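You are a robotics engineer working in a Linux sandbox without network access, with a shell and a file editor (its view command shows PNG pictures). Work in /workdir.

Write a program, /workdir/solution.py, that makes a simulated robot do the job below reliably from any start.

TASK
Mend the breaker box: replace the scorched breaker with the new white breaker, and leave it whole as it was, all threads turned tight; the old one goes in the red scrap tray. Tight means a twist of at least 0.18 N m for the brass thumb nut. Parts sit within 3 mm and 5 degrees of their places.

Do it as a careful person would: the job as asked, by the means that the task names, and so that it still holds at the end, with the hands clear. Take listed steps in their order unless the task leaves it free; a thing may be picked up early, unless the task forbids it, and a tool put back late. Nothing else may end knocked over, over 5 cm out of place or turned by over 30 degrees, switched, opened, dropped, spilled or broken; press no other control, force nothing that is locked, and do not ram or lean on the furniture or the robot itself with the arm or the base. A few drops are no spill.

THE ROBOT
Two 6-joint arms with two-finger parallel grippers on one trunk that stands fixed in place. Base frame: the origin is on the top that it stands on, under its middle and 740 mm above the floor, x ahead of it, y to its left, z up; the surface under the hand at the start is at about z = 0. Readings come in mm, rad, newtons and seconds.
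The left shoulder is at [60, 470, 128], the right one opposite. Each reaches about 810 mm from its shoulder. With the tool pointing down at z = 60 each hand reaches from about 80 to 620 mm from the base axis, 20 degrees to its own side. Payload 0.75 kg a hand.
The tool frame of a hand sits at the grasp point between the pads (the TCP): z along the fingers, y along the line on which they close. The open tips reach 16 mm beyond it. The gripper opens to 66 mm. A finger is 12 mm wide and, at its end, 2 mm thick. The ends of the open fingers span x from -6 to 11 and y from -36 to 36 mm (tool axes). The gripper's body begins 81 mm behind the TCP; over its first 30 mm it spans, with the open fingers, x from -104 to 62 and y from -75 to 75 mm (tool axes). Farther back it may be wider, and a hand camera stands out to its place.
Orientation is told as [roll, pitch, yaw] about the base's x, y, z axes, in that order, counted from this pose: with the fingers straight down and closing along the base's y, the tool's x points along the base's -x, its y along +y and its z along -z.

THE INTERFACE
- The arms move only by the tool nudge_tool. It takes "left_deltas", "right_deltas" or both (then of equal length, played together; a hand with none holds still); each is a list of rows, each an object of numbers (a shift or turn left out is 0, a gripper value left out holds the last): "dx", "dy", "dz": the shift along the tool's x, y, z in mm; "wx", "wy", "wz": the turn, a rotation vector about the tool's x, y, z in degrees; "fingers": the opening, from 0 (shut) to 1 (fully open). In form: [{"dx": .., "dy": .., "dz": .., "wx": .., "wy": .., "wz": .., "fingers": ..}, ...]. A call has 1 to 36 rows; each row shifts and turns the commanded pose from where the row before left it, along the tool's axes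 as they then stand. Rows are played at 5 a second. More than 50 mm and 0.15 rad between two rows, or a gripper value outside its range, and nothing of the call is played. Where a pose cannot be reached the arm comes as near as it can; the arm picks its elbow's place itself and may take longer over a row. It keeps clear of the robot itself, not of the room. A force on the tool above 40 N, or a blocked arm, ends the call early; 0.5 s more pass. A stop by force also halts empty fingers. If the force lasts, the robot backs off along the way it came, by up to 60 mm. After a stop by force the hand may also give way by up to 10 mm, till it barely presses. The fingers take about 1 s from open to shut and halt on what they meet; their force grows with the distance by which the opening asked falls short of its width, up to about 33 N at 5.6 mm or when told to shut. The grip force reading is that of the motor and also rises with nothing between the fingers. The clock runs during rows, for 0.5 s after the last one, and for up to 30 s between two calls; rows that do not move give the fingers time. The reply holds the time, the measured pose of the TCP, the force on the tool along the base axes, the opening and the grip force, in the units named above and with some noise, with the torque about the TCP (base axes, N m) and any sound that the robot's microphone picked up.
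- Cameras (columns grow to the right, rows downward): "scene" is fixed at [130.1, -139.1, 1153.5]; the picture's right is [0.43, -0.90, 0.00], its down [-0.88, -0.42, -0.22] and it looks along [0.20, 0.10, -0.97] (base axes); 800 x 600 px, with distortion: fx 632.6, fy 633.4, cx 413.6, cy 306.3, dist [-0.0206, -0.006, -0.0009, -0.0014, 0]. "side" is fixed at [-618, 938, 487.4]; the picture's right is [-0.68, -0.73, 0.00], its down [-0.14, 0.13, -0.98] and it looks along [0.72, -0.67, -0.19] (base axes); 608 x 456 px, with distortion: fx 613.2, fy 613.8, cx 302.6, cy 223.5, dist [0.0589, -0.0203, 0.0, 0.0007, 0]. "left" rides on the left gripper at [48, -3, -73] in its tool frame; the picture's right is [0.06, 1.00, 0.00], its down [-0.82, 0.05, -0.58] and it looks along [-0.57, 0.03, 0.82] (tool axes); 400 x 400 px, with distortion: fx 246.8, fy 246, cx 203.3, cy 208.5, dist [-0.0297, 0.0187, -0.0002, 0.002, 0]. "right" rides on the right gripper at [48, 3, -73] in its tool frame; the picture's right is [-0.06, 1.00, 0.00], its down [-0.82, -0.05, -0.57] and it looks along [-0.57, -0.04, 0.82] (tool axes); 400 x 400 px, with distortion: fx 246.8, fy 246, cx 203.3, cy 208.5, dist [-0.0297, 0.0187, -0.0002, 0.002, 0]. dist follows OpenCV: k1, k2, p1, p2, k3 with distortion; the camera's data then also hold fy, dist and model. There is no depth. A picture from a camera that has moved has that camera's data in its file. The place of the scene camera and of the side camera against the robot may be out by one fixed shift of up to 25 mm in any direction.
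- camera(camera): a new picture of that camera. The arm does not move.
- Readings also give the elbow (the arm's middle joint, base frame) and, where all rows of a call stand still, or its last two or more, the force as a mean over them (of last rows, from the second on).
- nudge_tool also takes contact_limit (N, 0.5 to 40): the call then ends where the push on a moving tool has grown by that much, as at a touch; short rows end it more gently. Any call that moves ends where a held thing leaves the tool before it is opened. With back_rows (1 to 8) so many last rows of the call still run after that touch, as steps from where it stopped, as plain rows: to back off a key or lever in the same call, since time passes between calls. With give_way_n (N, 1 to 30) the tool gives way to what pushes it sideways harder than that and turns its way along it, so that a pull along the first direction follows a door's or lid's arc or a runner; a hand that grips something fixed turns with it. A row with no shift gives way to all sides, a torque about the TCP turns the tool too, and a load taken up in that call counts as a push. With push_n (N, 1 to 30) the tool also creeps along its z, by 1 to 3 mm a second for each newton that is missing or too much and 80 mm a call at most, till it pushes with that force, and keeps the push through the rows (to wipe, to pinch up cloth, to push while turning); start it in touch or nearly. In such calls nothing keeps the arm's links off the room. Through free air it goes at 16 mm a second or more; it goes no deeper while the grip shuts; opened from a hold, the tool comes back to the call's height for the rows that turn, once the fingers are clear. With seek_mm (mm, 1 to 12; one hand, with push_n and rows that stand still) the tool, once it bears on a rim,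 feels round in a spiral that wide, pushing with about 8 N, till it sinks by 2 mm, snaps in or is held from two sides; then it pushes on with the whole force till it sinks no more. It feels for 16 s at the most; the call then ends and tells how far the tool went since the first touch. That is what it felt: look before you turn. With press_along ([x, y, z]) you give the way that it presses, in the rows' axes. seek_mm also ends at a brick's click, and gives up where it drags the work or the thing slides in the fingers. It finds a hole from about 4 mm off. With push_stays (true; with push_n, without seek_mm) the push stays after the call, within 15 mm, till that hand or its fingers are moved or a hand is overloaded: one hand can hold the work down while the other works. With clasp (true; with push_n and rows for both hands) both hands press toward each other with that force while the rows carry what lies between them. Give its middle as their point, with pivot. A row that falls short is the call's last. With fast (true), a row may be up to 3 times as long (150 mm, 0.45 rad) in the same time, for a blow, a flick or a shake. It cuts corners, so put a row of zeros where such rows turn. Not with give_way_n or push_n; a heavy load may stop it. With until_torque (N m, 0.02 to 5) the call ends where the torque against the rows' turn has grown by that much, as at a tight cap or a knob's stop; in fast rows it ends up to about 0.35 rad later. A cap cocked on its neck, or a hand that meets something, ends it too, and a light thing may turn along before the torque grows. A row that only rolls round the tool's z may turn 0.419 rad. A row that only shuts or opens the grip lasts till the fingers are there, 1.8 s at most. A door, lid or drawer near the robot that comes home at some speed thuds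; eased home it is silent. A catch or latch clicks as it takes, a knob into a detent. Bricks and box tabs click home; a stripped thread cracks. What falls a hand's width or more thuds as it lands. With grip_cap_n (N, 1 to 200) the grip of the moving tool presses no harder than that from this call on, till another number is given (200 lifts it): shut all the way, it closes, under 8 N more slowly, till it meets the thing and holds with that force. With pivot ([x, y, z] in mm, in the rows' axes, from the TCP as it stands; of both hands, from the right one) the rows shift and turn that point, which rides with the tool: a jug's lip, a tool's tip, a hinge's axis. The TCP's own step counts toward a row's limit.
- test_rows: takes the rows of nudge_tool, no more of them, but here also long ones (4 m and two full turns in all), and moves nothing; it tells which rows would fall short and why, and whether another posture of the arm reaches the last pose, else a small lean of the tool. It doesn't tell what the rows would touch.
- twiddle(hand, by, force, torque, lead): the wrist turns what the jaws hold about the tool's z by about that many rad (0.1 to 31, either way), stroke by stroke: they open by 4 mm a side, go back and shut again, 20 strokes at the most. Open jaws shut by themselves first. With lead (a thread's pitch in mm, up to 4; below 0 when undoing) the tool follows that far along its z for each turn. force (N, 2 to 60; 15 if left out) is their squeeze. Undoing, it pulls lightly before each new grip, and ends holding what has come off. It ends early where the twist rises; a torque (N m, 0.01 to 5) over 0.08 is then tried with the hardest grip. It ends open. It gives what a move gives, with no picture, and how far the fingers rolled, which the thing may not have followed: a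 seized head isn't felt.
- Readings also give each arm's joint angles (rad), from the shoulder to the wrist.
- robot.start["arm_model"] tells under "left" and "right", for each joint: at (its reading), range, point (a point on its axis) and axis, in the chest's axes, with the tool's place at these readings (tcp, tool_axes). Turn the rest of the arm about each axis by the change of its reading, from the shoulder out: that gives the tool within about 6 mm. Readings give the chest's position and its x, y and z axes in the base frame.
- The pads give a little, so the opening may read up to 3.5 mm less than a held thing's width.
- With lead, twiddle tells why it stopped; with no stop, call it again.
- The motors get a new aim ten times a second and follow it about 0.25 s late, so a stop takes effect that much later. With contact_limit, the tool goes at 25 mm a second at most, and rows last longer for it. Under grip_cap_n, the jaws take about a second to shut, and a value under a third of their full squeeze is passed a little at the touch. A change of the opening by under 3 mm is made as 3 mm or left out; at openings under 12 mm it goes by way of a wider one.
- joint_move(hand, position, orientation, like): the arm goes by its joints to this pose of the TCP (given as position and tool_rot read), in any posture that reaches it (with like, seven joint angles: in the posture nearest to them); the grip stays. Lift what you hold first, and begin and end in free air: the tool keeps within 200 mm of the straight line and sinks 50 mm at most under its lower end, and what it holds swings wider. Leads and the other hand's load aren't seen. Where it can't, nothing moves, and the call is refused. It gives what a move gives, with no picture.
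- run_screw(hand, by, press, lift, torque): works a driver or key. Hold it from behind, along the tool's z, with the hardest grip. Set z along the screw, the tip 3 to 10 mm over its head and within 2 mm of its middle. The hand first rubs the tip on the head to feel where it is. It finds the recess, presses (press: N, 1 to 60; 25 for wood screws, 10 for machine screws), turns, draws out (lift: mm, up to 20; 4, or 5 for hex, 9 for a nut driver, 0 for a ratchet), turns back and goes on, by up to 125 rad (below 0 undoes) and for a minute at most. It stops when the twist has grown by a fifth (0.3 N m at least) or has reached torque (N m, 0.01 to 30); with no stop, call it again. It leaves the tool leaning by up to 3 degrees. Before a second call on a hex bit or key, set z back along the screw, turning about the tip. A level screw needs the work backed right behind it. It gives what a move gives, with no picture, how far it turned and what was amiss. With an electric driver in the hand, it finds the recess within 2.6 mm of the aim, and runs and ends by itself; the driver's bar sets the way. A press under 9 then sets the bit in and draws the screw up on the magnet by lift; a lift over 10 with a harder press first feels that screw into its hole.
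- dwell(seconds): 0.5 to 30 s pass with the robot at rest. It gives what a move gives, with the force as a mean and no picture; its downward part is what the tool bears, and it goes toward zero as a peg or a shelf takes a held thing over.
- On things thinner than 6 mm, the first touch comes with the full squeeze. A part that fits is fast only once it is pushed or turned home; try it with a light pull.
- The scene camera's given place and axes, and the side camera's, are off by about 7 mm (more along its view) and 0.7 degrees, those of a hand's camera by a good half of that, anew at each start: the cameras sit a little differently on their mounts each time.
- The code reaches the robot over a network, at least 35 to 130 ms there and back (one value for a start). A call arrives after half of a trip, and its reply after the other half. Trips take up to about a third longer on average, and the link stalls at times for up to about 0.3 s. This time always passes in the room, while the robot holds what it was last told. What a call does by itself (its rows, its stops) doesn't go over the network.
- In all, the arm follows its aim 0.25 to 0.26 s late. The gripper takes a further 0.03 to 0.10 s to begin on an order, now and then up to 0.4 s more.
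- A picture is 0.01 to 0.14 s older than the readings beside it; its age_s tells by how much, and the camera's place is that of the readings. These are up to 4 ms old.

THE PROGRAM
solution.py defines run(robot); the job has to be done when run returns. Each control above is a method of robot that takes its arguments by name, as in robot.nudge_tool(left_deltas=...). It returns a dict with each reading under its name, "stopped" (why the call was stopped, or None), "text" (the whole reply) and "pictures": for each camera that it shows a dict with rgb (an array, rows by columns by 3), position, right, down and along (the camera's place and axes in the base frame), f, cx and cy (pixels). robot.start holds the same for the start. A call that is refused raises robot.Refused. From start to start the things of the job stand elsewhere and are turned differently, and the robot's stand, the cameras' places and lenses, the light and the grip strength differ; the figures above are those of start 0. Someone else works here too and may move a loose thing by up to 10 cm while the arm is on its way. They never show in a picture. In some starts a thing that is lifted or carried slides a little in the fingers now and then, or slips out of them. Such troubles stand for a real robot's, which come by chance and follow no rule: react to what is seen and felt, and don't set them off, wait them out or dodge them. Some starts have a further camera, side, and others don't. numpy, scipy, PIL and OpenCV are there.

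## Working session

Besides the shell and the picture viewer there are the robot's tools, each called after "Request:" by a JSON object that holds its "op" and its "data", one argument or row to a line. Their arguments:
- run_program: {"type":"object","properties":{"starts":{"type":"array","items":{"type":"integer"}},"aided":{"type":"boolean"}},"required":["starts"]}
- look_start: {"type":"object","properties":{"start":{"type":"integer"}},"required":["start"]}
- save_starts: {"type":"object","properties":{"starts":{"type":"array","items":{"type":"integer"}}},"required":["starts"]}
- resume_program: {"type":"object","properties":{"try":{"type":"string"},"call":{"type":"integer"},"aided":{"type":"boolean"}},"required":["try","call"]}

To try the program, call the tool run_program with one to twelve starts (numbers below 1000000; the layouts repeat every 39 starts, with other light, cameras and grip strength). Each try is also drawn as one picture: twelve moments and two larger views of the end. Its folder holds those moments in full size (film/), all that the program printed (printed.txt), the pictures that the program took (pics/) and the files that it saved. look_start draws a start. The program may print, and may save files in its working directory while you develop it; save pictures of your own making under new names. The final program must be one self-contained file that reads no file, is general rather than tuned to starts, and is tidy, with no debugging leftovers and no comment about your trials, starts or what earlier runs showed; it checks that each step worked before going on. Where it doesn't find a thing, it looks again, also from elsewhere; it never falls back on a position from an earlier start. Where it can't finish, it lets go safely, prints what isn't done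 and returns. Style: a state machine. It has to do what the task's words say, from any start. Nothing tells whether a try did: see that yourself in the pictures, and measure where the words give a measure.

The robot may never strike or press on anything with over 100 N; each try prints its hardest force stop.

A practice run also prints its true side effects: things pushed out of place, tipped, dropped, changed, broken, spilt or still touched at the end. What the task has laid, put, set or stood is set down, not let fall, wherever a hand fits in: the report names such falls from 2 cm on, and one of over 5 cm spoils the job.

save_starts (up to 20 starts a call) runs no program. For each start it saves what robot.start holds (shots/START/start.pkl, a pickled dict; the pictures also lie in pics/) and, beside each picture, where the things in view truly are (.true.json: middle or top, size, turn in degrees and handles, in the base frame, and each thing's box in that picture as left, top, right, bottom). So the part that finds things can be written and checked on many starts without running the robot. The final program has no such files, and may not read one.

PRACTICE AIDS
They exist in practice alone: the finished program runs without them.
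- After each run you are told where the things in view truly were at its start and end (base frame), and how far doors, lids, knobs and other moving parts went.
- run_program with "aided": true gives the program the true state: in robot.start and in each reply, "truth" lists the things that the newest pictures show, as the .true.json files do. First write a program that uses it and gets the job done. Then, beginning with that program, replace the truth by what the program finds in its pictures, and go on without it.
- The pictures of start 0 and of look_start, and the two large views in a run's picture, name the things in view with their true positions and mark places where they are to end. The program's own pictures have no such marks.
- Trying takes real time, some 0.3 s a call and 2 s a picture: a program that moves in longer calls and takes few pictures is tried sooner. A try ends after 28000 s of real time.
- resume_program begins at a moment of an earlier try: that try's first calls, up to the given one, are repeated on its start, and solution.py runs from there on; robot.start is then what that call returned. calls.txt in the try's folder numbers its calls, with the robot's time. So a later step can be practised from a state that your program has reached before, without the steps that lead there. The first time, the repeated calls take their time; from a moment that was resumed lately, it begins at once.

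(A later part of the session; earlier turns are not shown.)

```bash
cd /workdir && sed -n 421,1000p dev/job.py; cat dev/xl.py
```

```text
    def rest(self):
        goal = hand_pose(310, math.copysign(440, self.hand.arm.shoulder[1]), 290, 0)
        if apart(self.hand.pose, goal)[0] > 40:
            self.hand.travel(goal, rest=1)

    def touch_down(self, spot):
        hand = self.hand
        for height in (18, 8):
            hand.settle(raised(spot, height) @ inv(hand.grasp), 1.5, 3.5, 1.5, hand.grasp[:3, 3])
        hand.push(2, rows=10)

    def let_go(self, part):
        """Open, draw back, and see that the part stays."""
        hand = self.hand
        if not hand.holds():
            raise Trouble("the %s has slipped out" % part.name)
        part.place = hand.pose @ hand.grasp
        hand.open(NUT_OPENING if part.is_nut else hand.grip.width + 14)
        hand.move(hand.reach(backed(hand.pose, 30), hand.angles)[0], step=6, rest=1)
        self.spot(part, self.look())
        self.bench.note(part, part.place)

    def over_home(self, height):
        """The pose of the hand that holds its load so high over its home."""
        return raised(self.bench.box @ self.hand.load.home, height) @ inv(self.hand.grasp)

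    def load_height(self):
        return (inv(self.bench.box @ self.hand.load.home) @ self.hand.pose @ self.hand.grasp)[2, 3]

    def sink(self):
        """Lower the load toward its home in short steps, keeping it in line; tells whether it got down."""
        hand, stalls = self.hand, 0
        floor = 10 if hand.load.is_nut else 4
        while stalls < 4 and not (stalls and hand.force[2] > 8) and self.load_height() > floor + 1:
            height = self.load_height()
            hand.adjust(self.over_home(max(height - 4, floor - 1) - 2 * stalls), spread((0.5, 0.5, 1.2), 0.5),
                        hand.grasp[:3, 3], free=False)
            stalls = stalls + 1 if self.load_height() > height - 0.8 else 0
        return self.load_height() < floor + 2.5

    def over_nut(self, nut, height, yaw=None):
        """The pose of the hand on the axis of a nut; its roll stays as it is unless a yaw is given."""
        yaw = hand_yaw(inv(self.bench.box) @ self.hand.pose) if yaw is None else yaw
        return self.bench.pose_of(nut) @ hand_pose(0, 0, height, yaw)

    def go_to_nut(self, nut):
        self.use(self.own_hand(nut))
        hand = self.hand
        hand.travel(self.over_nut(nut, 80, nut.yaw), rest=1)
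        hand.open(NUT_OPENING)
        self.look(wide=True, needed=True)
        hand.move(self.over_nut(nut, 46, nut.yaw), step=15)
        self.measure_nut(nut)
        hand.settle(self.over_nut(nut, 42), 0.8, 4)
        hand.move(self.over_nut(nut, 22.5), step=5)

    def leave_nut(self, nut):
        hand = self.hand
        hand.open(NUT_OPENING)
        hand.move(backed(hand.pose, 24), step=6)
        hand.move(self.over_nut(nut, 46, nut.yaw), rest=1)
        self.measure_nut(nut)

    def grip_nut(self, nut, wrist, force, offset=pose()):
        """Roll the open hand round the nut to an angle of the wrist, and grip."""
        hand = self.hand
        if apart(hand.pose, self.over_nut(nut, 21.5))[0] > 9:
            raise Trouble("the hand has come off the %s" % nut.name)
        hand.call([hand.fingers_row(NUT_OPENING)] + hand.roll_rows(wrist - hand.wrist))
        hand.settle(self.over_nut(nut, 21.5) @ offset, 1.0, 1.5, 1.2)
        hand.shut(force)
        if abs(hand.width - 24.5) > 3:
            raise Trouble("the grip on the %s is not right" % nut.name)

    def stroke(self, nut, degrees, force):
        """Grip a nut and turn it clockwise."""
        self.grip_nut(nut, -degrees / 2, force)
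        self.hand.call(self.hand.roll_rows(degrees))
        nut.seat = raised(nut.home, np.clip(nut.height - degrees / 360, 0, THREAD_LENGTH))

    def turn_until(self, twist, steps, readings):
        """Turn the held nut by these steps, till the mean of the last readings reaches a twist; tells whether it did."""
        hand, felt = self.hand, [0.0] * readings
        for step in steps:
            hand.call(hand.roll_rows(step) + [STILL] * 2)
            felt.append(hand.twist)
            if np.mean(felt[-readings:]) > twist:
                return True
        return False


def run(robot):
    job = Job(robot)
    state = job.choose
    while state is not None:
        state = job.step(state)
# dev: experiment layer (logging, checkpoints)
import pickle,builtins,base64,time,traceback
_dbg=open('dbg.txt','w')
def dbg(*a,**k): builtins.print(*a,file=_dbg,flush=True)
def print(*a):
    dbg('##',*a)
    if not str(a[0]).startswith('Trouble'): builtins.print(*[str(x)[:300] for x in a],'[troubles %d]'%JOB.troubles)
np.set_printoptions(precision=1,suppress=True,linewidth=200)
def tw(T): v=to_twist(T); return np.r_[v[:3],np.degrees(v[3:])]
def extra(rep): return {k:v for k,v in rep.items() if v is not None and not k.startswith(('left_','right_','chest','right joints','left joints','text','pictures','truth','hardest','stops so','time_s'))}
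class Rec:
    def __init__(s, robot): s._r=robot; s.start=robot.start; s.Refused=robot.Refused; s.log=[dict(name='start',kw={},rep=robot.start)]; s.base=0
    def __getattr__(s, n):
        f=getattr(s._r,n)
        def g(**kw):
            rep=f(**kw); s.log.append(dict(name=n,kw=kw,rep=rep))
            e=extra(rep) if n!='camera' else None
            if e: dbg('   !',s.n,str(e)[:200])
            return rep
        return g
    @property
    def n(s): return s.base+len(s.log)-1
JOB=None
def things(j): return [*j.bench.parts,j.bench.tray,j.bench.case]
def sname(solid):
    if JOB is None: return '?'
    return next((t.name for t in things(JOB) if t.solid is solid),'box')
TRUE={'cover':'grey breaker cover','busbar':'orange busbar','scorched breaker':'scorched breaker','new breaker':'new white breaker','left thumb nut':'brass thumb nut','right thumb nut':'brass thumb nut','scrap tray':'red scrap tray'}
def truth(name):
    for l in JOB.robot.log[::-1][:12]:
        t=[x for x in l['rep'].get('truth',[]) if x['name']==TRUE.get(name)]
        if t: return [(x['centre'],x['yaw'],x['tilt']) for x in t]
ATTR=('place','seat','last_seen','astray','done','loosened')
def snapshot(j):
    th={t.name:{k:getattr(t,k) for k in ATTR if hasattr(t,k)} for t in things(j)}
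    hs={s:{**{k:v for k,v in H.__dict__.items() if k not in('robot','arm','reply')},'load':H.load and H.load.name,'grip':H.grip and tuple(H.grip)} for s,H in j.hands.items()}
    d={k:v for k,v in j.__dict__.items() if k not in('robot','hands','bench','hand','part')}
    return pickle.dumps((th,hs,d,j.hand.side,j.part and j.part.name))
def restore(j,blob):
    th,hs,d,side,part=pickle.loads(blob); by={t.name:t for t in things(j)}
    for n,a in th.items(): by[n].__dict__.update(a)
    for s,H in j.hands.items():
        H.__dict__.update(hs[s]); H.load=by.get(H.load); H.grip=H.grip and Grip(*H.grip); H.reply=j.robot.start
    j.__dict__.update(d); j.hand=j.hands[side]; j.part=by.get(part)
_track=track
def track(view,solid,T,doubt,reach,others=(),pivot=None,*a,**k):
    t0=time.process_time(); f=_track(view,solid,T,doubt,reach,others,pivot,*a,**k); P=T if pivot is None else pivot
    if f.count or sname(solid)!='box': dbg('   %d %s %.2f %d'%(JOB.robot.n,sname(solid),f.share,f.count),tw(inv(P)@f.pose@inv(T)@P),'%.1fs'%(time.process_time()-t0))
    return f
_detect=Bench.detect
def _d(self,view,thing,*a):
    t0=time.process_time(); f=_detect(self,view,thing,*a)
    dbg('   %d detect %s %.2f %d'%(JOB.robot.n,thing.name,f.share,f.count),None if f.pose is None else (apply(f.pose,thing.middle),round(yaw_of(f.pose)),round(tilt_of(f.pose))),truth(thing.name) or '','%.1fs'%(time.process_time()-t0)); return f
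Bench.detect=_d
_hl=Hand.look
def _l(self):
    v=_hl(self); self.robot.log[-1]['snap']=snapshot(JOB); return v
Hand.look=_l
_settle=Hand.settle
def _s(self,goal,*a,**k):
    n=self.robot.n; _settle(self,goal,*a,**k)
    if self.robot.n-n>5: dbg('   settle',self.robot.n-n,self.miss(goal,a[3] if len(a)>3 else (0,0,0))*[1,1,1,57.3,57.3,57.3])
Hand.settle=_s
_pd=Hand.push
def _p(self,force,*a,**k):
    z=self.pose[:3,3]; _pd(self,force,*a,**k); dbg('   push',force,k or '','d',self.pose[:3,3]-z,'F',self.force,'at',tw(inv(JOB.bench.box@self.load.home)@self.pose@self.grasp))
Hand.push=_p
_sink=Job.sink
def _k(self):
    n=self.robot.n; o=lambda:tw(inv(self.bench.box@self.hand.load.home)@self.hand.pose@self.hand.grasp); a=o(); ok=_sink(self); dbg('   sink',ok,self.robot.n-n,a,o(),self.hand.force); return ok
Job.sink=_k
_pg=Job.plan_grip
def _g(self,part):
    t0=time.process_time(); h,g,o=_pg(self,part); dbg('   grip',h.side,'lean',g.lean,g.fitting,'open',o,'tilt %.0f yaw %.0f'%(hand_tilt(self.bench.pose_of(part)@g.pose),hand_yaw(self.bench.pose_of(part)@g.pose)),'%.1fs'%(time.process_time()-t0)); return h,g,o
Job.plan_grip=_g
_ps=Job.plan_spot
def _q(self,part):
    t0=time.process_time(); T=_ps(self,part); dbg('   spot',T[:3,3],'tilt %.0f hand %.0f'%(tilt_of(T),hand_tilt(T@inv(self.hand.grasp))),'%.1fs'%(time.process_time()-t0)); return T
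Job.plan_spot=_q
_st=Job.stroke
def _t(self,nut,*a,**k):
    _st(self,nut,*a,**k); dbg('   stroke',a,'wrist %.0f h %.1f tq %.2f w %.1f'%(self.hand.wrist,nut.height,self.hand.twist,self.hand.width))
Job.stroke=_t
_tu=Job.turn_until
def _u(self,*a):
    n=len(self.robot.log); h=self.part.height; ok=_tu(self,*a); dbg('   turn h %.1f'%h,ok,' '.join('%d'%round(100*l['rep'][self.hand.side+'_wrist_torque'][2]) for l in self.robot.log[n:])); return ok
Job.turn_until=_u
_tl=track_lean
def track_lean(view,solid,T,*a):
    t0=time.process_time(); f=_tl(view,solid,T,*a); dbg('   %d busbar %.2f %d'%(JOB.robot.n,f.share,f.count),tw(inv(T)@f.pose),'tilt %.0f'%tilt_of(f.pose),'%.1fs'%(time.process_time()-t0)); return f
def run(robot):
    global JOB
    robot=Rec(robot); state='choose'
    if RESUME:
        state,robot.base,blob,model=pickle.loads(base64.b64decode(RESUME)); state=THEN or state; robot.start={**model,**robot.start}
    job=JOB=Job(robot); model={k:v for k,v in robot.start.items() if k not in('pictures','truth','text')}
    if RESUME: restore(job,blob)
    marks=[]; state=getattr(job,state)
    try:
        while state:
            nm=state.__name__
            if nm!='choose':
                marks.append((nm+':'+(job.part.name.split()[0] if job.part else ''),robot.n,snapshot(job),model)); dbg('==',marks[-1][0],robot.n,'t',job.hand.reply['time_s'],'shift',job.hand.shift,np.degrees(turn_vector(job.hand.tilt)))
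            if nm==STOP: break
            state=job.step(state)
            if nm not in('choose','take') and job.part and truth(job.part.name): dbg('   true',truth(job.part.name))
    except Exception as e:
        print('EXC',[(f.name,f.lineno) for f in traceback.extract_tb(e.__traceback__)][-5:],repr(e))
    finally:
        dbg('cpu',time.process_time()); marks.append(('end',robot.n,snapshot(job),model)); pickle.dump(marks,open('marks.pkl','wb')); pickle.dump(robot.log,open('log.pkl','wb'))
STOP=None
```

Request:
{"op": "resume_program", "data": {
  "try": "019_start1",
  "call": 211,
  "aided": true
}}

```text
start 1: the program ran to its end; ended at 1196 s after 688 calls; force stops 0; side effects: none; picture: runs/020_start1/film.png
truly, at the start (base frame, mm): grey breaker cover middle [318.0, -45.0, 67.0], turned -90.0 degrees; grey main switch middle [318.0, -9.0, 57.0], turned -90.0 degrees; new white breaker middle [458.0, -241.0, 49.0], turned -109.0 degrees; cream lighting breaker middle [318.0, -81.0, 57.0], turned -90.0 degrees; orange busbar middle [349.0, -45.0, 70.0], turned -90.0 degrees; brass thumb nut middle [318.0, 36.0, 81.0], turned -90.0 degrees; brass thumb nut middle [318.0, -126.0, 81.0], turned -90.0 degrees; scorched breaker middle [318.0, -45.0, 57.0], turned -90.0 degrees; red scrap tray inside top [428.0, -365.0, 16.0], turned -90.0 degrees; wooden breaker case middle [318.0, -45.0, 51.0], turned -90.0 degrees; red scrap tray middle [428.0, -365.0, 30.0], turned -90.0 degrees; teal kit board middle [358.0, -45.0, 19.0], turned -90.0 degrees; breaker box leaflet middle [636.0, -320.0, 133.0], turned -90.0 degrees; fuse board leaflet middle [636.0, 120.0, 133.0], turned -90.0 degrees
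truly, at the end (base frame, mm): grey breaker cover middle [318.0, -43.0, 67.0], turned -89.0 degrees; grey main switch middle [317.0, -8.0, 57.0], turned -90.0 degrees; new white breaker middle [318.0, -44.0, 57.0], turned -89.0 degrees; cream lighting breaker middle [318.0, -80.0, 57.0], turned -89.0 degrees; orange busbar middle [349.0, -44.0, 70.0], turned -89.0 degrees; brass thumb nut middle [317.0, 37.0, 81.0], turned -49.0 degrees; brass thumb nut middle [319.0, -125.0, 81.0], turned -81.0 degrees; scorched breaker middle [429.0, -365.0, 53.0], turned -91.0 degrees; red scrap tray inside top [428.0, -365.0, 16.0], turned -90.0 degrees; green t-shirt middle [277.0, 507.0, 29.0], its own corners (two of the hem, then the upper outer ends) [[191.0, 506.0, 6.0], [275.0, 474.0, 18.0], [254.0, 606.0, 5.0], [261.0, 433.0, 5.0]], the middle of its top edge [343.0, 594.0, 7.0], 19% lying open; blue wash tub middle [404.0, 510.0, 25.0], turned -90.0 degrees; red scrap tray middle [428.0, -365.0, 30.0], turned -90.0 degrees; grey t-shirt middle [497.0, 507.0, 29.0], its own corners (two of the hem, then the upper outer ends) [[411.0, 506.0, 6.0], [495.0, 474.0, 18.0], [474.0, 606.0, 5.0], [481.0, 433.0, 5.0]], the middle of its top edge [563.0, 594.0, 7.0], 19% lying open; stock carton middle [100.0, -770.0, 440.0], turned -180.0 degrees; breaker box leaflet middle [636.0, -320.0, 133.0], turned -90.0 degrees
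The breaker box is mended. [troubles 4]
```

```bash
cd /workdir && cat runs/020_start1/dbg.txt | cut -c1-220; cat runs/020_start1/printed.txt; ls runs/020_start1
```

```text
== take:busbar 211 t 349.8 shift [-0.5 -1.  -2.9] [-0.2 -1.5  1.1]
   grip right lean -8 True open 53.0 tilt 8 yaw -0 0.0s
   215 box 0.88 370 [ 0.6  0.5  0.6 -0.1  0.2  0. ] 0.2s
   217 box 0.85 286 [ 0.   0.4 -0.   0.  -0.   0. ] 0.2s
   219 box 0.75 341 [ 0.4  0.3 -0.3 -0.  -0.3  0.1] 0.3s
== lift:busbar 223 t 363.9 shift [ 0.5 -2.3 -2.5] [-0.3 -1.3  1.2]
   ! 224 {'heard': 'pop'}
   226 busbar 0.72 100 [ 0.3 -0.2 -3.3  0.9 -0.2  0.3] tilt 1 2.5s
   226 box 0.83 511 [-0.3 -0.6  0.2 -0.   0.1 -0.1] 0.3s
   true [([350.0, -44.0, 107.0], -91.0, 2)]
== park:busbar 226 t 367.1 shift [ 0.2 -1.7 -2.3] [-0.3 -1.4  1.1]
   spot [180.6  -8.3   0. ] tilt 6 hand 2 0.0s
   228 busbar 0.67 92 [ 0.5  0.1 -0.3 -0.9 -0.1 -0.7] tilt 6 2.1s
   228 box 0.70 565 [-0.1 -0.6 -0.9  0.7 -0.3  0.2] 0.2s
   230 busbar 0.52 72 [-0.8 -0.1  0.2  0.3 -0.1 -0.1] tilt 6 2.6s
   230 box 0.61 316 [ 0.5  1.  -0.6  0.   0.1  0.2] 1.2s
   push 2 {'rows': 10} d [ 0.9  3.4 -4.7] F [0.5 0.  7.2] at [-167.7   43.2  -54.7   -0.1    5.4    0.1]
   push 2  d [ 3.1  0.6 -0.2] F [-4.  -9.7  5.1] at [-164.6   43.7  -54.9   -0.1    5.5    0.6]
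   239 box 0.62 373 [-0.5 -0.1 -0.1 -0.   0.1  0.1] 1.3s
   239 busbar 0.83 138 [ 0.8  0.7 -1.1  0.5 -0.1 -0.3] tilt 5 2.4s
   true [([186.0, 0.0, 14.0], -90.0, 6)]
== take:scorched 239 t 394.1 shift [ 0.2 -2.1 -3.9] [ 0.4 -1.3  1.5]
   grip right lean 0 True open 58.5 tilt 0 yaw 90 0.0s
   243 box 0.87 474 [ 0.7 -0.4  0.8 -0.1 -0.6 -0.6] 0.2s
   245 box 0.87 423 [-0.6  0.1  0.3  0.  -0.1  0.2] 0.2s
   249 box 0.83 712 [-0.1  0.2 -0.1  0.1 -0.   0. ] 0.3s
== lift:scorched 252 t 413.6 shift [ 0.2 -2.1 -2.9] [-0.3 -1.3  1.1]
   ! 253 {'heard': 'pop'}
   255 scorched breaker 0.72 146 [-0.6  0.5  0.   0.1 -0.1  0.3] 0.1s
   255 box 0.83 329 [ 2.4  0.3 -0.  -0.1  0.1 -0.2] 0.2s
   true [([315.0, -47.0, 135.0], -90.0, 0)]
== scrap:scorched 255 t 417.9 shift [ 0.5  0.2 -3. ] [-0.2 -1.3  0.9]
   spot [ 427.9 -363.8   16. ] tilt 0 hand 0 0.0s
   257 scorched breaker 0.73 149 [ 0.   0.  -0.  -0.  -0.  -0.1] 0.1s
   257 box 0.81 614 [-3.4 -1.4  2.9  0.7 -0.8  0.1] 0.3s
   257 scrap tray 0.90 47 [-0.5 -5.6 -3.6  0.4  0.   0.1] 0.1s
   spot [ 427.3 -369.4   12.4] tilt 0 hand 1 0.0s
   259 scorched breaker 0.54 113 [ 0.5 -0.1  3.   0.8 -0.8 -0.6] 0.1s
   259 box 0.74 427 [-0.6 -0.1 -0.7 -0.2  0.1  0.4] 0.3s
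   push 2 {'rows': 10} d [ 0.3  0.2 -0.2] F [-0.2 -0.4  4.2] at [ 110.6 -320.8   -0.1    0.     0.5   -0.4]
   266 box 0.87 467 [ 0.4 -0.2 -0.7  0.1  0.2 -0.2] 0.3s
   266 scorched breaker 0.69 188 [-0.5 -0.3 -4.3 -0.8 -0.7 -1. ] 0.8s
   268 scrap tray 1.00 140 [ 0.6 -0.2 -1.9 -0.5 -0.1  0. ] 0.0s
   268 scorched breaker 0.95 190 [-1.3  0.4  0.2  0.9  0.2  0.3] 0.1s
   true [([428.0, -366.0, 53.0], -91.0, 0)]
== take:new 268 t 437.4 shift [-1.4 -3.3 -1.4] [-0.7 -0.8  1.1]
   grip right lean 0 True open 58.5 tilt 0 yaw 70 0.6s
   272 new breaker 0.97 216 [-0.8 -4.6  1.  -0.3  0.3  0.2] 0.1s
   274 new breaker 0.96 243 [ 0.1  0.6 -0.2  0.1  0.1 -0.2] 0.1s
   278 new breaker 0.84 181 [ 0.3  0.1  0.1  0.  -0.1 -0.2] 0.1s
== lift:new 281 t 451.3 shift [-1.4 -3.3 -1.4] [-0.7 -0.8  1.1]
   283 new breaker 0.83 181 [-0.1 -0.5  1.2  0.2  0.1  0.2] 0.1s
   true [([458.0, -241.0, 67.0], -110.0, 1)]
== insert:new 283 t 453.2 shift [-1.4 -3.3 -1.4] [-0.7 -0.8  1.1]
   285 new breaker 0.73 159 [-0.2 -0.   0.1 -0.   0.2  0.1] 0.1s
   285 box 0.87 311 [ 3.7  2.1 -1.9 -0.5  0.1 -0.4] 0.2s
   287 new breaker 0.77 169 [ 0. -0.  0. -0. -0. -0.] 0.1s
   287 box 0.86 340 [ 0.1 -0.2  0.3 -0.1  0.3  0.1] 0.2s
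   291 new breaker 0.78 170 [ 0.1 -0.   0.   0.  -0.1  0. ] 0.1s
   291 box 0.85 342 [-0.2 -0.   0.2 -0.  -0.  -0.1] 0.2s
   293 new breaker 0.77 169 [-0.1 -0.  -0.  -0.   0.1 -0. ] 0.1s
   293 box 0.86 332 [ 0.3 -0.  -0.   0.  -0.2  0.1] 0.2s
   295 new breaker 0.76 167 [ 0.1  0.  -0.   0.  -0.1  0. ] 0.1s
   295 box 0.85 319 [-0.3 -0.   0.1  0.   0.1 -0. ] 0.2s
   sink True 18 [ 0.3 -0.1 79.4  0.2 -0.1  0. ] [ 0.2  1.   2.  -0.2  0.2 -0.1] [0.7 1.7 0.5]
   true [([318.0, -46.0, 59.0], -89.0, 0)]
== press_home:new 313 t 477.1 shift [ 0.4  0.2 -2.8] [-0.3 -1.3  0.8]
   ! 314 {'heard': 'snap'}
   push 23  d [-0.8  0.7 -2.1] F [-3.1 -4.3 23.5] at [-0.   2.7 -0.1  0.7 -0.3 -0.2]
   315 new breaker 0.80 120 [ 0.1  0.  -0.3  0.   0.9  0.1] 0.1s
   315 box 0.81 465 [-1.3  0.3 -0.1 -0.1  0.   0.2] 0.1s
   318 box 0.85 612 [ 0.2 -0.2 -0.   0.1  0.  -0. ] 0.4s
   318 new breaker 0.91 188 [-0.1 -0.2 -0.2  0.2  0.2  0.2] 0.2s
   true [([317.0, -46.0, 57.0], -90.0, 0)]
== take:busbar 318 t 482.8 shift [ 0.5 -0.9 -3. ] [-0.3 -1.3  1. ]
   grip right lean -8 True open 53.0 tilt 3 yaw 0 0.4s
   322 box 0.67 531 [ 0.7 -0.2 -0.5  0.5  0.   0.2] 0.3s
   322 busbar 0.88 147 [ 0.8  1.3  0.1 -0.  -0.  -0.2] tilt 5 1.9s
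   324 box 0.63 329 [-0.2  0.1 -0.2  0.2 -0.1  0. ] 1.2s
   324 busbar 0.90 148 [-0.   0.2  0.   0.3 -0.1  0.1] tilt 5 2.1s
   328 box 0.52 164 [ 0.4  0.2  0.2  0.2 -0.1  0.1] 0.6s
   328 busbar 0.72 104 [-0.   0.2 -0.  -0.4 -0.1 -0.3] tilt 5 1.5s
   settle 6 [ 0.1 -0.7  1.4  1.   0.2  0.1]
== lift:busbar 335 t 507.7 shift [ 1.5 -1.  -3.4] [ 0.7 -1.2  1.3]
   337 busbar 0.49 82 [-0.4  2.3 -2.7 -0.1 11.8 -1.1] tilt 17 2.4s
   337 box 0.61 270 [-0.6  0.  -0.4 -0.3  0.1  0.1] 1.1s
   true [([187.0, 2.0, 34.0], -90.0, 7)]
== insert:busbar 337 t 509.6 shift [ 0.9 -1.  -3.8] [ 0.3 -1.3  1.4]
   339 busbar 0.76 94 [  0.8  -1.5   3.5  -0.  -13.9   0.7] tilt 15 2.4s
   339 box 0.84 585 [-0.1 -0.9  2.8 -0.6  0.3  0.1] 0.3s
   341 busbar 0.56 93 [-2.8  0.8 -2.5 -0.1 16.6 -0.9] tilt 16 2.0s
   341 box 0.79 494 [ 0.9  1.2 -1.4  0.1 -0.  -0.3] 0.3s
   346 busbar 0.79 97 [  1.9  -0.8   3.2  -0.  -16.5   0.9] tilt 16 2.4s
   346 box 0.73 440 [-0.3 -1.1  2.   0.   0.2  0.4] 0.3s
   350 busbar 0.61 67 [-0.8  0.6  1.   0.3  0.   0.1] tilt 0 2.3s
   350 box 0.78 410 [ 0.8  1.1 -1.7  0.1 -0.2 -0.3] 0.3s
   353 busbar 0.81 68 [ 0.3 -0.3 -0.4 -0.   0.   0. ] tilt 0 2.2s
   353 box 0.80 398 [ 0.3  0.1 -0.1 -0.1  0.1  0. ] 0.2s
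   settle 9 [ 0.2  0.1  1.1  0.2 -0.9  0.1]
   sink True 4 [-0.1 -0.1 11.9 -0.2  0.9 -0.1] [ 0.8  0.2  4.7  0.8 -0.1  0.1] [ 6.6 11.2  4. ]
   true [([349.0, -46.0, 74.0], -90.0, 4)]
== press_home:busbar 366 t 547.2 shift [ 1.2 -1.3 -2.4] [-0.3 -1.6  1.1]
   ! 367 {'heard': 'snap'}
   push 23  d [-1.3  0.6 -4.8] F [-4.4 -5.1 25.1] at [ 0.1  1.7 -0.2  2.4 -1.2  0.5]
   368 busbar 0.81 22 [ 1.2 -3.  -1.1 -0.7  0.   1.3] tilt 2 1.1s
   368 box 0.67 301 [-0.3  0.3 -0.  -0.  -0.9 -0. ] 0.1s
   371 box 0.64 321 [ 0.1 -0.4 -0.1  0.1  0.7  0. ] 0.9s
   371 busbar 0.98 45 [ 0.3  1.9  0.5 -0.1  0.  -0.1] tilt 2 1.1s
   true [([349.0, -46.0, 70.0], -89.0, 0)]
== take:cover 371 t 555.0 shift [ 1.1 -1.2 -2.6] [-0.2 -1.4  1.2]
   grip right lean 0 True open 23.0 tilt 1 yaw 89 0.0s
   375 cover 0.80 237 [ 2.3 -0.6 -1.1  0.8 -0.6  0. ] 0.1s
   377 cover 0.76 173 [-0.9  0.4  1.1 -0.7  0.6 -0.1] 0.1s
   settle 6 [-0.7 -0.1  4.2 -0.6  0.  -0. ]
   385 cover 0.69 124 [-0.3  0.7  0.1  0.  -0.   0. ] 0.5s
== lift:cover 389 t 574.9 shift [ 1.1 -1.2 -2.6] [-0.2 -1.4  1.2]
   391 cover 0.76 101 [ 0.4  0.4  0.3  0.8 -0.3 -0.4] 0.1s
   true [([103.0, -186.0, 46.0], -90.0, 0)]
== insert:cover 391 t 576.8 shift [ 1.1 -1.2 -2.6] [-0.2 -1.4  1.2]
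   393 cover 0.76 115 [-0.1 -0.1  2.3 -0.3  0.3  0. ] 0.1s
   393 box 0.85 392 [ 1.4 -0.7 -0.5  0.1 -0.1 -0.1] 0.2s
   395 cover 0.71 96 [-0.2  0.   0.2  0.2  0.   0.1] 0.1s
   395 box 0.78 318 [-0.8  0.1  0.5  0.   0.2  0. ] 0.3s
   400 cover 0.65 89 [ 0.1  0.1  0.   0.1 -0.  -0. ] 0.1s
   400 box 0.79 325 [ 0.4 -0.2 -0.2 -0.1 -0.  -0.1] 0.1s
   404 cover 0.77 105 [-0.1  0.1 -0.   0.3  0.1  0.1] 0.1s
   404 box 0.74 264 [ 0.3  0.1 -0.3  0.2 -0.3 -0. ] 0.2s
   409 cover 0.72 98 [-0.2  0.1 -0.1  0.3  0.1  0.2] 0.1s
   409 box 0.78 271 [-0.3 -0.  -0.  -0.   0.1  0.1] 0.1s
   sink False 7 [ 0.3  0.1 27.8 -0.   0.1 -0.4] [ 2.4  3.4 19.9  0.5 -0.2 -0.1] [ 1.3  3.8 11.3]
   ! 422 {'the right tool went since the first touch': [-2.0, -1.1, -5.2]}
   push 6 {'seek_mm': 2} d [-2.  -1.  -5.3] F [ -8.2 -19.8   6.4] at [ 0.1  2.6 14.3  1.2  0.2 -0.6]
   sink False 2 [ 0.1  2.6 14.3  1.2  0.2 -0.6] [-0.5  2.1 12.8 -0.2  0.2 -0. ] [ -6.1 -15.3  16. ]
## Trouble: the cover does not go into its place.
   true [([316.0, -41.0, 96.0], -91.0, 4)]
== recover:cover 425 t 621.0 shift [ 0.3 -0.3 -3.2] [-0.5 -1.3  1.1]
   true [([310.0, -36.0, 113.0], -90.0, 3)]
== insert:cover 427 t 624.2 shift [ 0.3 -0.3 -3.2] [-0.5 -1.3  1.1]
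   429 cover 0.63 84 [ 0.8  0.1 -1.3  0.6 -3.   0.2] 0.1s
   429 box 0.83 378 [-0.3 -0.5  0.4 -0.   0.7  0.2] 0.3s
   431 cover 0.72 96 [ 0.2  0.  -0.2 -0.2  0.  -0.2] 0.1s
   431 box 0.81 337 [-0.7 -0.   0.3  0.1  0.   0.1] 0.2s
   434 cover 0.71 95 [ 0.  -0.  -0.1 -0.1  0.  -0.1] 0.1s
   434 box 0.83 338 [-0.2  0.2 -0.  -0.1  0.  -0.1] 0.2s
   settle 6 [ 0.2  0.8  0.1 -0.2  0.2 -0.1]
   441 cover 0.72 94 [-0.4  0.2  0.   0.8  0.1  0.3] 0.1s
   441 box 0.76 258 [ 0.5  0.1 -0.4  0.1 -0.4 -0.1] 0.2s
   settle 8 [-0.6  0.5 -2.   0.1 -0.1 -0.1]
   450 cover 0.62 79 [-0.4  0.2 -0.1  0.8  0.1  0.2] 0.1s
   450 box 0.78 246 [ 0.7  0.2 -0.6  0.  -0.4 -0.1] 0.2s
   settle 8 [-0.5 -0.6 -0.7 -0.4  0.  -0.1]
   sink True 12 [ 0.5  0.6 28.7  0.4 -0.   0.1] [ 0.8  2.   3.  -0.1 -0.1 -0.3] [-3.5 -6.4 -0.4]
   true [([318.0, -45.0, 69.0], -90.0, 2)]
== press_home:cover 470 t 655.9 shift [ 0.3 -0.3 -3.6] [-0.5 -1.1  1.1]
   push 3  d [-0.1  0.1 -0.4] F [-3.9 -3.6  4.6] at [ 0.7  2.1  2.6 -0.1 -0.1 -0.3]
   472 cover 0.86 80 [ 0.8 -0.2  0.1 -0.7  0.2 -0.6] 0.1s
   472 box 0.68 130 [-0.5  0.2  0.2  0.5 -0.5  0. ] 0.2s
   push 3.9000000000000004  d [-0.3  0.1 -0.3] F [-3.  -2.7  5.4] at [-0.   1.7  1.6 -0.2  0.6  0.2]
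   474 cover 0.89 82 [ 0.1 -0.  -0.1  0.  -0.   0. ] 0.1s
   474 box 0.71 135 [-0.6  0.5  0.1  0.4 -0.7 -0. ] 0.1s
   477 box 0.86 211 [ 0.2  0.5 -0.2  0.3 -0.7 -0.2] 0.2s
   477 cover 0.75 139 [ 0.5 -1.8 -1.9 -1.  -0.  -0.2] 0.1s
   true [([318.0, -45.0, 67.0], -90.0, 0)]
== take:right 477 t 664.6 shift [ 0.8 -0.1 -3.8] [-1.2 -0.8  1. ]
   grip right lean 0 True open 38.5 tilt 0 yaw 90 2.5s
   481 box 0.86 313 [-3.6 -0.9  2.8 -0.1  0.6  0.4] 0.3s
   481 left thumb nut 0.76 61 [ 0.1 -1.6  0.7  0.  -0.1 -0. ] 0.1s
   483 box 0.70 78 [-0.8  0.3 -0.1  0.3  0.1  0.5] 0.2s
   483 left thumb nut 0.74 59 [ 0.5  0.7 -0.7  0.1  0.1 -0. ] 0.1s
   487 box 0.67 45 [-0.9  0.  -0.1 -0.2 -0.1  0.2] 0.1s
   487 left thumb nut 0.68 54 [-0.1  0.2 -0.3  0.2  0.2  0. ] 0.4s
== lift:right 489 t 680.3 shift [-0.  -3.7 -1. ] [-0.6 -0.9  1.4]
   491 left thumb nut 0.63 39 [ 0.1 -0.4  1.2 -0.1 -3.3 -0.1] 0.1s
   491 box 0.67 73 [-0.4 -0.9 -0.3 -0.2 -0.  -0.4] 0.1s
   true [([318.0, 104.0, 20.0], -26.0, 0), ([325.0, -196.0, 47.0], -2.0, 1)]
== insert:right 491 t 682.3 shift [-0.  -3.7 -1. ] [-0.6 -0.9  1.4]
   493 left thumb nut 0.89 55 [-0.9 -0.   2.2  0.   0.9 -0. ] 0.1s
   493 box 0.76 304 [ 0.9 -0.1 -1.4 -0.1  0.4 -0.4] 0.2s
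   495 left thumb nut 0.87 55 [-0.1  0.   0.2  0.1 -0.3  0. ] 0.1s
   495 box 0.80 331 [0.3 0.4 0.1 0.4 0.1 0.3] 0.2s
   498 left thumb nut 0.86 54 [-0.  -0.   0.1  0.1  0.   0. ] 0.1s
   498 box 0.75 293 [-0.3  0.4  0.1 -0.1  0.  -0. ] 0.2s
   504 left thumb nut 0.81 51 [-0.   0.   0.1 -0.   0.1  0. ] 0.0s
   504 box 0.76 309 [ 0.  -0.  -0.   0.1 -0.  -0. ] 0.2s
   settle 7 [ 0.   0.4  0.4 -0.7  0.3 -0.1]
   512 left thumb nut 0.87 55 [ 0.1 -0.  -0.2 -0.   0.2 -0. ] 0.1s
   512 box 0.69 252 [ 0.3 -0.1  0.3 -0.  -0.1  0.2] 0.2s
   settle 8 [ 0.4  0.4 -0.3 -0.6  0.4 -0.2]
   sink True 4 [-0.4 -0.4 22.3  0.6 -0.4  0.2] [ 0.1  0.5 10.7 -0.3  0.4  0.2] [-3.3 -1.6  0.7]
   true [([318.0, 104.0, 20.0], -26.0, 0), ([317.0, -126.0, 93.0], -2.0, 4)]
== press_home:right 524 t 707.3 shift [ 0.5 -2.6 -2.1] [-0.2 -0.7  1.4]
   push 2  d [ 0.2  0.1 -6.2] F [0.6 1.1 7.9] at [ 0.2  0.5  4.5 -0.7  0.6  0.2]
   526 left thumb nut 0.66 40 [ 1.5  0.1 -1.3  0.2 -2.7  0. ] 0.1s
   526 box 0.78 294 [-0.3  0.2 -0.2 -0.   0.  -0.1] 0.2s
   529 box 0.73 293 [ 0.2 -0.2  0.3 -0.  -0.1 -0. ] 0.3s
   529 left thumb nut 0.81 65 [-0.2 -0.2  0.1 -0.   0.   0. ] 0.1s
   true [([318.0, 104.0, 20.0], -26.0, 0), ([318.0, -126.0, 87.0], -2.0, 0)]
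== screw_down:right 529 t 713.3 shift [ 0.5 -2.7 -2.1] [-0.2 -0.8  1.3]
   532 box 0.72 238 [ 0.5  0.2 -0.1 -0.1 -0.  -0.1] 0.2s
   534 box 0.78 332 [-0.6 -0.4  0.5 -0.2 -0.2 -0. ] 0.3s
   534 left thumb nut 0.69 55 [ 0.3 -0.5  0.2  0.1  0.  -0. ] 0.1s
   stroke (324.0, 22) wrist 162 h 5.0 tq 0.06 w 24.4
   544 box 0.53 224 [ 0.1  0.5 -0.6 -0.2 -0.4 -0.1] 1.3s
   544 left thumb nut 0.47 38 [ 0.3 -0.   0.2  0.   0.  -0. ] 0.2s
   stroke (324.0, 22) wrist 162 h 4.3 tq 0.07 w 24.4
   550 box 0.55 118 [-0.6 -0.7  0.   0.2  0.4  0.2] 0.8s
   550 left thumb nut 0.51 41 [ 0.2  0.1  0.3 -0.   0.  -0. ] 0.2s
   stroke (324.0, 22) wrist 162 h 3.7 tq 0.06 w 24.4
   556 box 0.54 219 [-0.1  0.3  0.2  0.1  0.2 -0.2] 1.3s
   556 left thumb nut 0.51 41 [ 0.2  0.1  0.3 -0.   0.  -0. ] 0.2s
   stroke (324.0, 22) wrist 162 h 3.1 tq 0.03 w 24.4
   564 box 0.54 218 [-0.2  0.3  0.4  0.   0.3  0.1] 0.9s
   564 left thumb nut 0.46 37 [ 0.2  0.1  0.3 -0.   0.  -0. ] 0.1s
   stroke (324.0, 22) wrist 162 h 2.5 tq -0.02 w 24.4
   570 box 0.55 221 [ 1.   1.8  0.2  0.1  0.4 -0.7] 0.8s
   570 left thumb nut 0.50 40 [ 0.  -0.   0.1  0.   0.   0. ] 0.1s
   stroke (324.0, 22) wrist 162 h 1.6 tq 0.04 w 24.4
   579 box 0.54 208 [-0.2 -0.   0.2 -0.2 -0.1  0. ] 1.2s
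   579 left thumb nut 0.46 37 [ 0.1 -0.   0.2  0.   0.  -0. ] 0.2s
   turn h 1.9 True 2 0 7 3 -1 -1 5 4 0 5 0 0 2 1 -1 9 3 1 1 5 4 9 4 5 1 4 5 1 4 12 18
   true [([318.0, 104.0, 20.0], -26.0, 0), ([320.0, -126.0, 81.0], -74.0, 0)]
== tighten:right 613 t 836.7 shift [-1.6 -2.  -1.4] [-1.3 -0.8  0.5]
   615 box 0.65 197 [ 0.9  0.  -0.7  0.5 -0.8  0.5] 0.9s
   615 left thumb nut 0.43 35 [ 0.3  0.1 -1.2  0.   0.   0. ] 0.1s
   turn h 0.7 True 18 20 30 31 39
   631 box 0.74 308 [ 0.1  0.7  0.1  0.1 -0.1  0.2] 0.3s
   631 left thumb nut 0.73 57 [ 0.2 -0.5 -0.9  0.1  0.  -0. ] 0.1s
   true [([318.0, 104.0, 20.0], -26.0, 0), ([319.0, -126.0, 81.0], -82.0, 0)]
== take:left 631 t 857.3 shift [-0.7 -2.8 -2. ] [-0.5 -1.1  1.1]
   grip left lean 0 True open 38.5 tilt 1 yaw -90 3.8s
   636 box 0.83 224 [ 0.3 -0.6  0.2 -0.1 -0.  -0.3] 0.2s
   636 left thumb nut 0.78 62 [ 0.3  0.3  0.  -0.5  0.2  0. ] 0.1s
   638 box 0.67 110 [-0.7  0.1  0.1 -0.2  0.  -0.1] 0.1s
   638 left thumb nut 0.84 67 [ 0.3 -0.4 -0.1 -0.2  0.1 -0. ] 0.0s
   640 box 0.56 43 [-0.4  0.  -0.   0.  -0.1 -0.1] 0.9s
   640 left thumb nut 0.67 53 [ 0.4 -0.1 -0.2 -0.1 -0.  -0. ] 0.4s
== lift:left 642 t 877.9 shift [ 2.1 -3.6 -0.3] [1.2 0.3 0.8]
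   644 left thumb nut 0.73 44 [-0.6 -0.1 -0.1  0.2 -1.2 -0. ] 0.1s
   644 box 0.62 75 [-0.9 -0.7  0.8 -1.2 -0.6 -0.9] 0.5s
   true [([317.0, 104.0, 44.0], -26.0, 1), ([319.0, -126.0, 81.0], -82.0, 0)]
== insert:left 644 t 879.9 shift [ 2.1 -3.6 -0.3] [1.2 0.3 0.8]
   646 left thumb nut 0.53 32 [ 0.4 -0.2 -0.1 -0.4 -1.2 -0. ] 0.1s
   646 box 0.81 332 [-1.1  0.8 -1.9  0.5  0.6  0.3] 0.2s
   648 left thumb nut 0.63 38 [ 1.1  0.  -0.5 -0.  -3.7  0. ] 0.1s
   648 box 0.77 319 [-0.1  0.6  0.1  0.1  0.   0. ] 0.2s
   650 left thumb nut 0.62 37 [ 0.1  0.  -0.1  0.1 -0.3  0. ] 0.1s
   650 box 0.86 354 [ 0.2 -0.4  0.6  0.  -0.1  0. ] 0.2s
   settle 7 [-0.5  0.3 -0.2 -0.9 -0.6 -0.1]
   658 left thumb nut 0.65 39 [ 0.1 -0.  -0.2  0.1 -0.5  0. ] 0.1s
   658 box 0.88 381 [ 0.1  0.3 -0.2  0.2 -0.1  0.1] 0.3s
   663 left thumb nut 0.67 40 [-0.   0.   0.1  0.2 -0.   0. ] 0.1s
   663 box 0.85 347 [ 0.1  0.   0.1 -0.   0.  -0.1] 0.2s
   sink True 5 [ 0.1  0.1 22.9 -0.5 -0.1 -0.1] [ 0.4 -2.6 10.4 -0.   0.1 -0.3] [ 1.  -0.7  2.1]
   true [([318.0, 35.0, 94.0], -25.0, 9), ([319.0, -126.0, 81.0], -82.0, 0)]
== press_home:left 673 t 902.4 shift [ 0.8 -2.8 -1.8] [ 0.7 -0.5  1.1]
   push 2  d [ 0.   0.3 -5.8] F [ 1.2 -2.5  4.4] at [ 0.4 -2.3  4.6 -0.   0.1 -0.3]
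   675 left thumb nut 0.69 40 [ 0.5 -0.1 -0.4 -0.2 -0.2 -0. ] 0.1s
   675 box 0.85 351 [ 0.  -0.1  0.3 -0.1 -0.   0. ] 0.2s
   678 box 0.78 354 [ 0.1 -0.  -0.2  0.1 -0.   0.1] 0.3s
   678 left thumb nut 0.73 56 [-0.   1.2 -0.4 -0.2 -0.1 -0. ] 0.1s
   true [([318.0, 36.0, 87.0], -23.0, 0), ([319.0, -126.0, 81.0], -82.0, 0)]
== screw_down:left 678 t 908.3 shift [ 0.9 -2.9 -1.7] [ 0.8 -0.5  1.2]
   681 box 0.77 278 [-0.9  0.2 -1.  -0.3  0.3 -0.1] 0.2s
   683 box 0.74 373 [ 0.5 -0.1  0.9 -0.2 -0.1 -0.1] 0.3s
   683 left thumb nut 0.56 45 [ 0.3 -0.3  0.8  0.   0.   0. ] 0.3s
   stroke (324.0, 22) wrist 161 h 4.8 tq 0.04 w 25.4
   691 box 0.53 207 [ 0.3  0.5  0.  -0.1 -0.5  0.1] 1.1s
   691 left thumb nut 0.60 48 [ 0.1 -0.  -0.9 -0.   0.   0. ] 0.2s
   stroke (324.0, 22) wrist 162 h 2.9 tq 0.02 w 25.4
   698 box 0.53 222 [-0.3  0.4  0.   0.1 -0.1 -0.1] 1.2s
   698 left thumb nut 0.53 42 [ 0.1 -0.   0.1  0.  -0.  -0. ] 0.3s
   stroke (324.0, 22) wrist 162 h 2.1 tq 0.04 w 25.4
   703 box 0.53 219 [-0.2  0.1 -0.  -0.1  0.1 -0.1] 1.0s
   703 left thumb nut 0.55 44 [ 0.  0. -0.  0.  0.  0.] 0.2s
   turn h 2.1 False 3 5 7 2 3 2 4 4 -1 5 4 3 1 5 5 5 2 5 7 5 6 4 4 4 7 5 8 7 6 4 1 6 7 0
   742 box 0.49 196 [-0.3 -0.5 -0.1 -0.4  0.3 -0.1] 1.2s
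## Trouble: the box is not seen clearly.
   true [([317.0, 36.0, 83.0], 128.0, 0), ([319.0, -126.0, 81.0], -82.0, 0)]
== recover:left 742 t 996.4 shift [ 1.6 -2.  -1.7] [ 0.3 -0.3  0.9]
   true [([317.0, 36.0, 83.0], 128.0, 0), ([319.0, -126.0, 81.0], -82.0, 0)]
== screw_down:left 745 t 1001.9 shift [ 1.6 -2.  -1.7] [ 0.3 -0.3  0.9]
   748 box 0.77 287 [ 0.6  0.  -0.7 -0.  -0.2 -0. ] 0.2s
   750 box 0.75 360 [ 0.4 -0.3  0.6 -0.2  0.  -0.1] 0.3s
   750 left thumb nut 0.65 52 [ 0.3 -0.3 -0.1  0.   0.   0. ] 0.1s
   turn h 1.9 False 5 4 4 4 4 8 5 1 3 2 8 6 1 4 2 5 5 4 5 4 4 2 8 4 8 3 4 -1 -3 3 6 5 7 5
   792 box 0.44 191 [ 0.2  0.5  0.1 -0.1 -0.3 -0.1] 1.2s
## Trouble: the box is not seen clearly.
   true [([317.0, 36.0, 83.0], 175.0, 0), ([319.0, -126.0, 81.0], -82.0, 0)]
== recover:left 792 t 1058.4 shift [ 1.9 -3.  -1.9] [ 0.6 -0.   0.7]
   true [([317.0, 36.0, 83.0], 175.0, 0), ([319.0, -126.0, 81.0], -82.0, 0)]
== screw_down:left 795 t 1063.7 shift [ 1.9 -3.  -1.9] [ 0.6 -0.   0.7]
   798 box 0.79 286 [-0.2 -0.4 -0.3  0.1 -0.   0. ] 0.2s
   800 box 0.76 385 [ 0.5 -0.1  0.4 -0.1 -0.1 -0.1] 0.3s
   800 left thumb nut 0.62 50 [ 0.4 -0.2 -0.5  0.   0.   0. ] 0.1s
   turn h 1.4 False 8 5 6 1 9 4 0 0 3 4 6 5 7 8 3 6 10 3 7 4 5 10 1 4 4 6 6 3 6 1 6 6 4 6
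   841 box 0.47 195 [ 0.2 -0.1 -0.1 -0.2 -0.1 -0.1] 1.2s
## Trouble: the box is not seen clearly.
   true [([317.0, 37.0, 82.0], -146.0, 0), ([319.0, -125.0, 81.0], -82.0, 0)]
== recover:left 841 t 1119.4 shift [ 2.4 -3.4 -1.8] [ 0.7 -0.   0.7]
   true [([317.0, 37.0, 82.0], -146.0, 0), ([319.0, -125.0, 81.0], -82.0, 0)]
== screw_down:left 844 t 1124.8 shift [ 2.4 -3.4 -1.8] [ 0.7 -0.   0.7]
   847 box 0.79 288 [ 0.2  0.1 -0.2 -0.   0.  -0.1] 0.2s
   849 box 0.76 364 [ 0.2 -0.3  0.3 -0.1 -0.1 -0.1] 0.3s
   849 left thumb nut 0.69 55 [ 0.4 -0.3 -0.9  0.   0.   0. ] 0.1s
   turn h 0.5 True 5 6 1 5 6 4 4 4 9 5 5 5 7 9 5 5 6 3 6 3 12 4 8 -2 11 11 15 26
   true [([317.0, 37.0, 81.0], -45.0, 0), ([319.0, -125.0, 81.0], -82.0, 0)]
== tighten:left 881 t 1171.3 shift [ 2.5 -3.7 -1.7] [0.8 0.1 0.4]
   883 box 0.56 138 [ 1.  -0.1  0.8  0.  -0.2  0.1] 0.8s
   883 left thumb nut 0.55 44 [ 0.2 -0.7  0.2  0.1  0.   0. ] 0.2s
   turn h 0.7 True 5 16 28 34 38
   898 box 0.72 388 [-0.4 -0.8 -1.2 -0.1  0.1 -0.1] 0.3s
   898 left thumb nut 0.66 53 [ 0.3 -0.6 -1.4  0.   0.1  0. ] 0.2s
   true [([317.0, 37.0, 81.0], -49.0, 0), ([319.0, -125.0, 81.0], -81.0, 0)]
== finish: 898 t 1190.6 shift [ 2.5 -3.8 -2.1] [0.7 0.  0.5]
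== report: 899 t 1195.5 shift [ 2.5 -3.8 -2.1] [0.7 0.  0.5]
## The breaker box is mended.
cpu 95.137011482
The breaker box is mended. [troubles 4]
calls.txt
dbg.txt
film
film.png
log.pkl
marks.pkl
pics
printed.txt
solution.py
```

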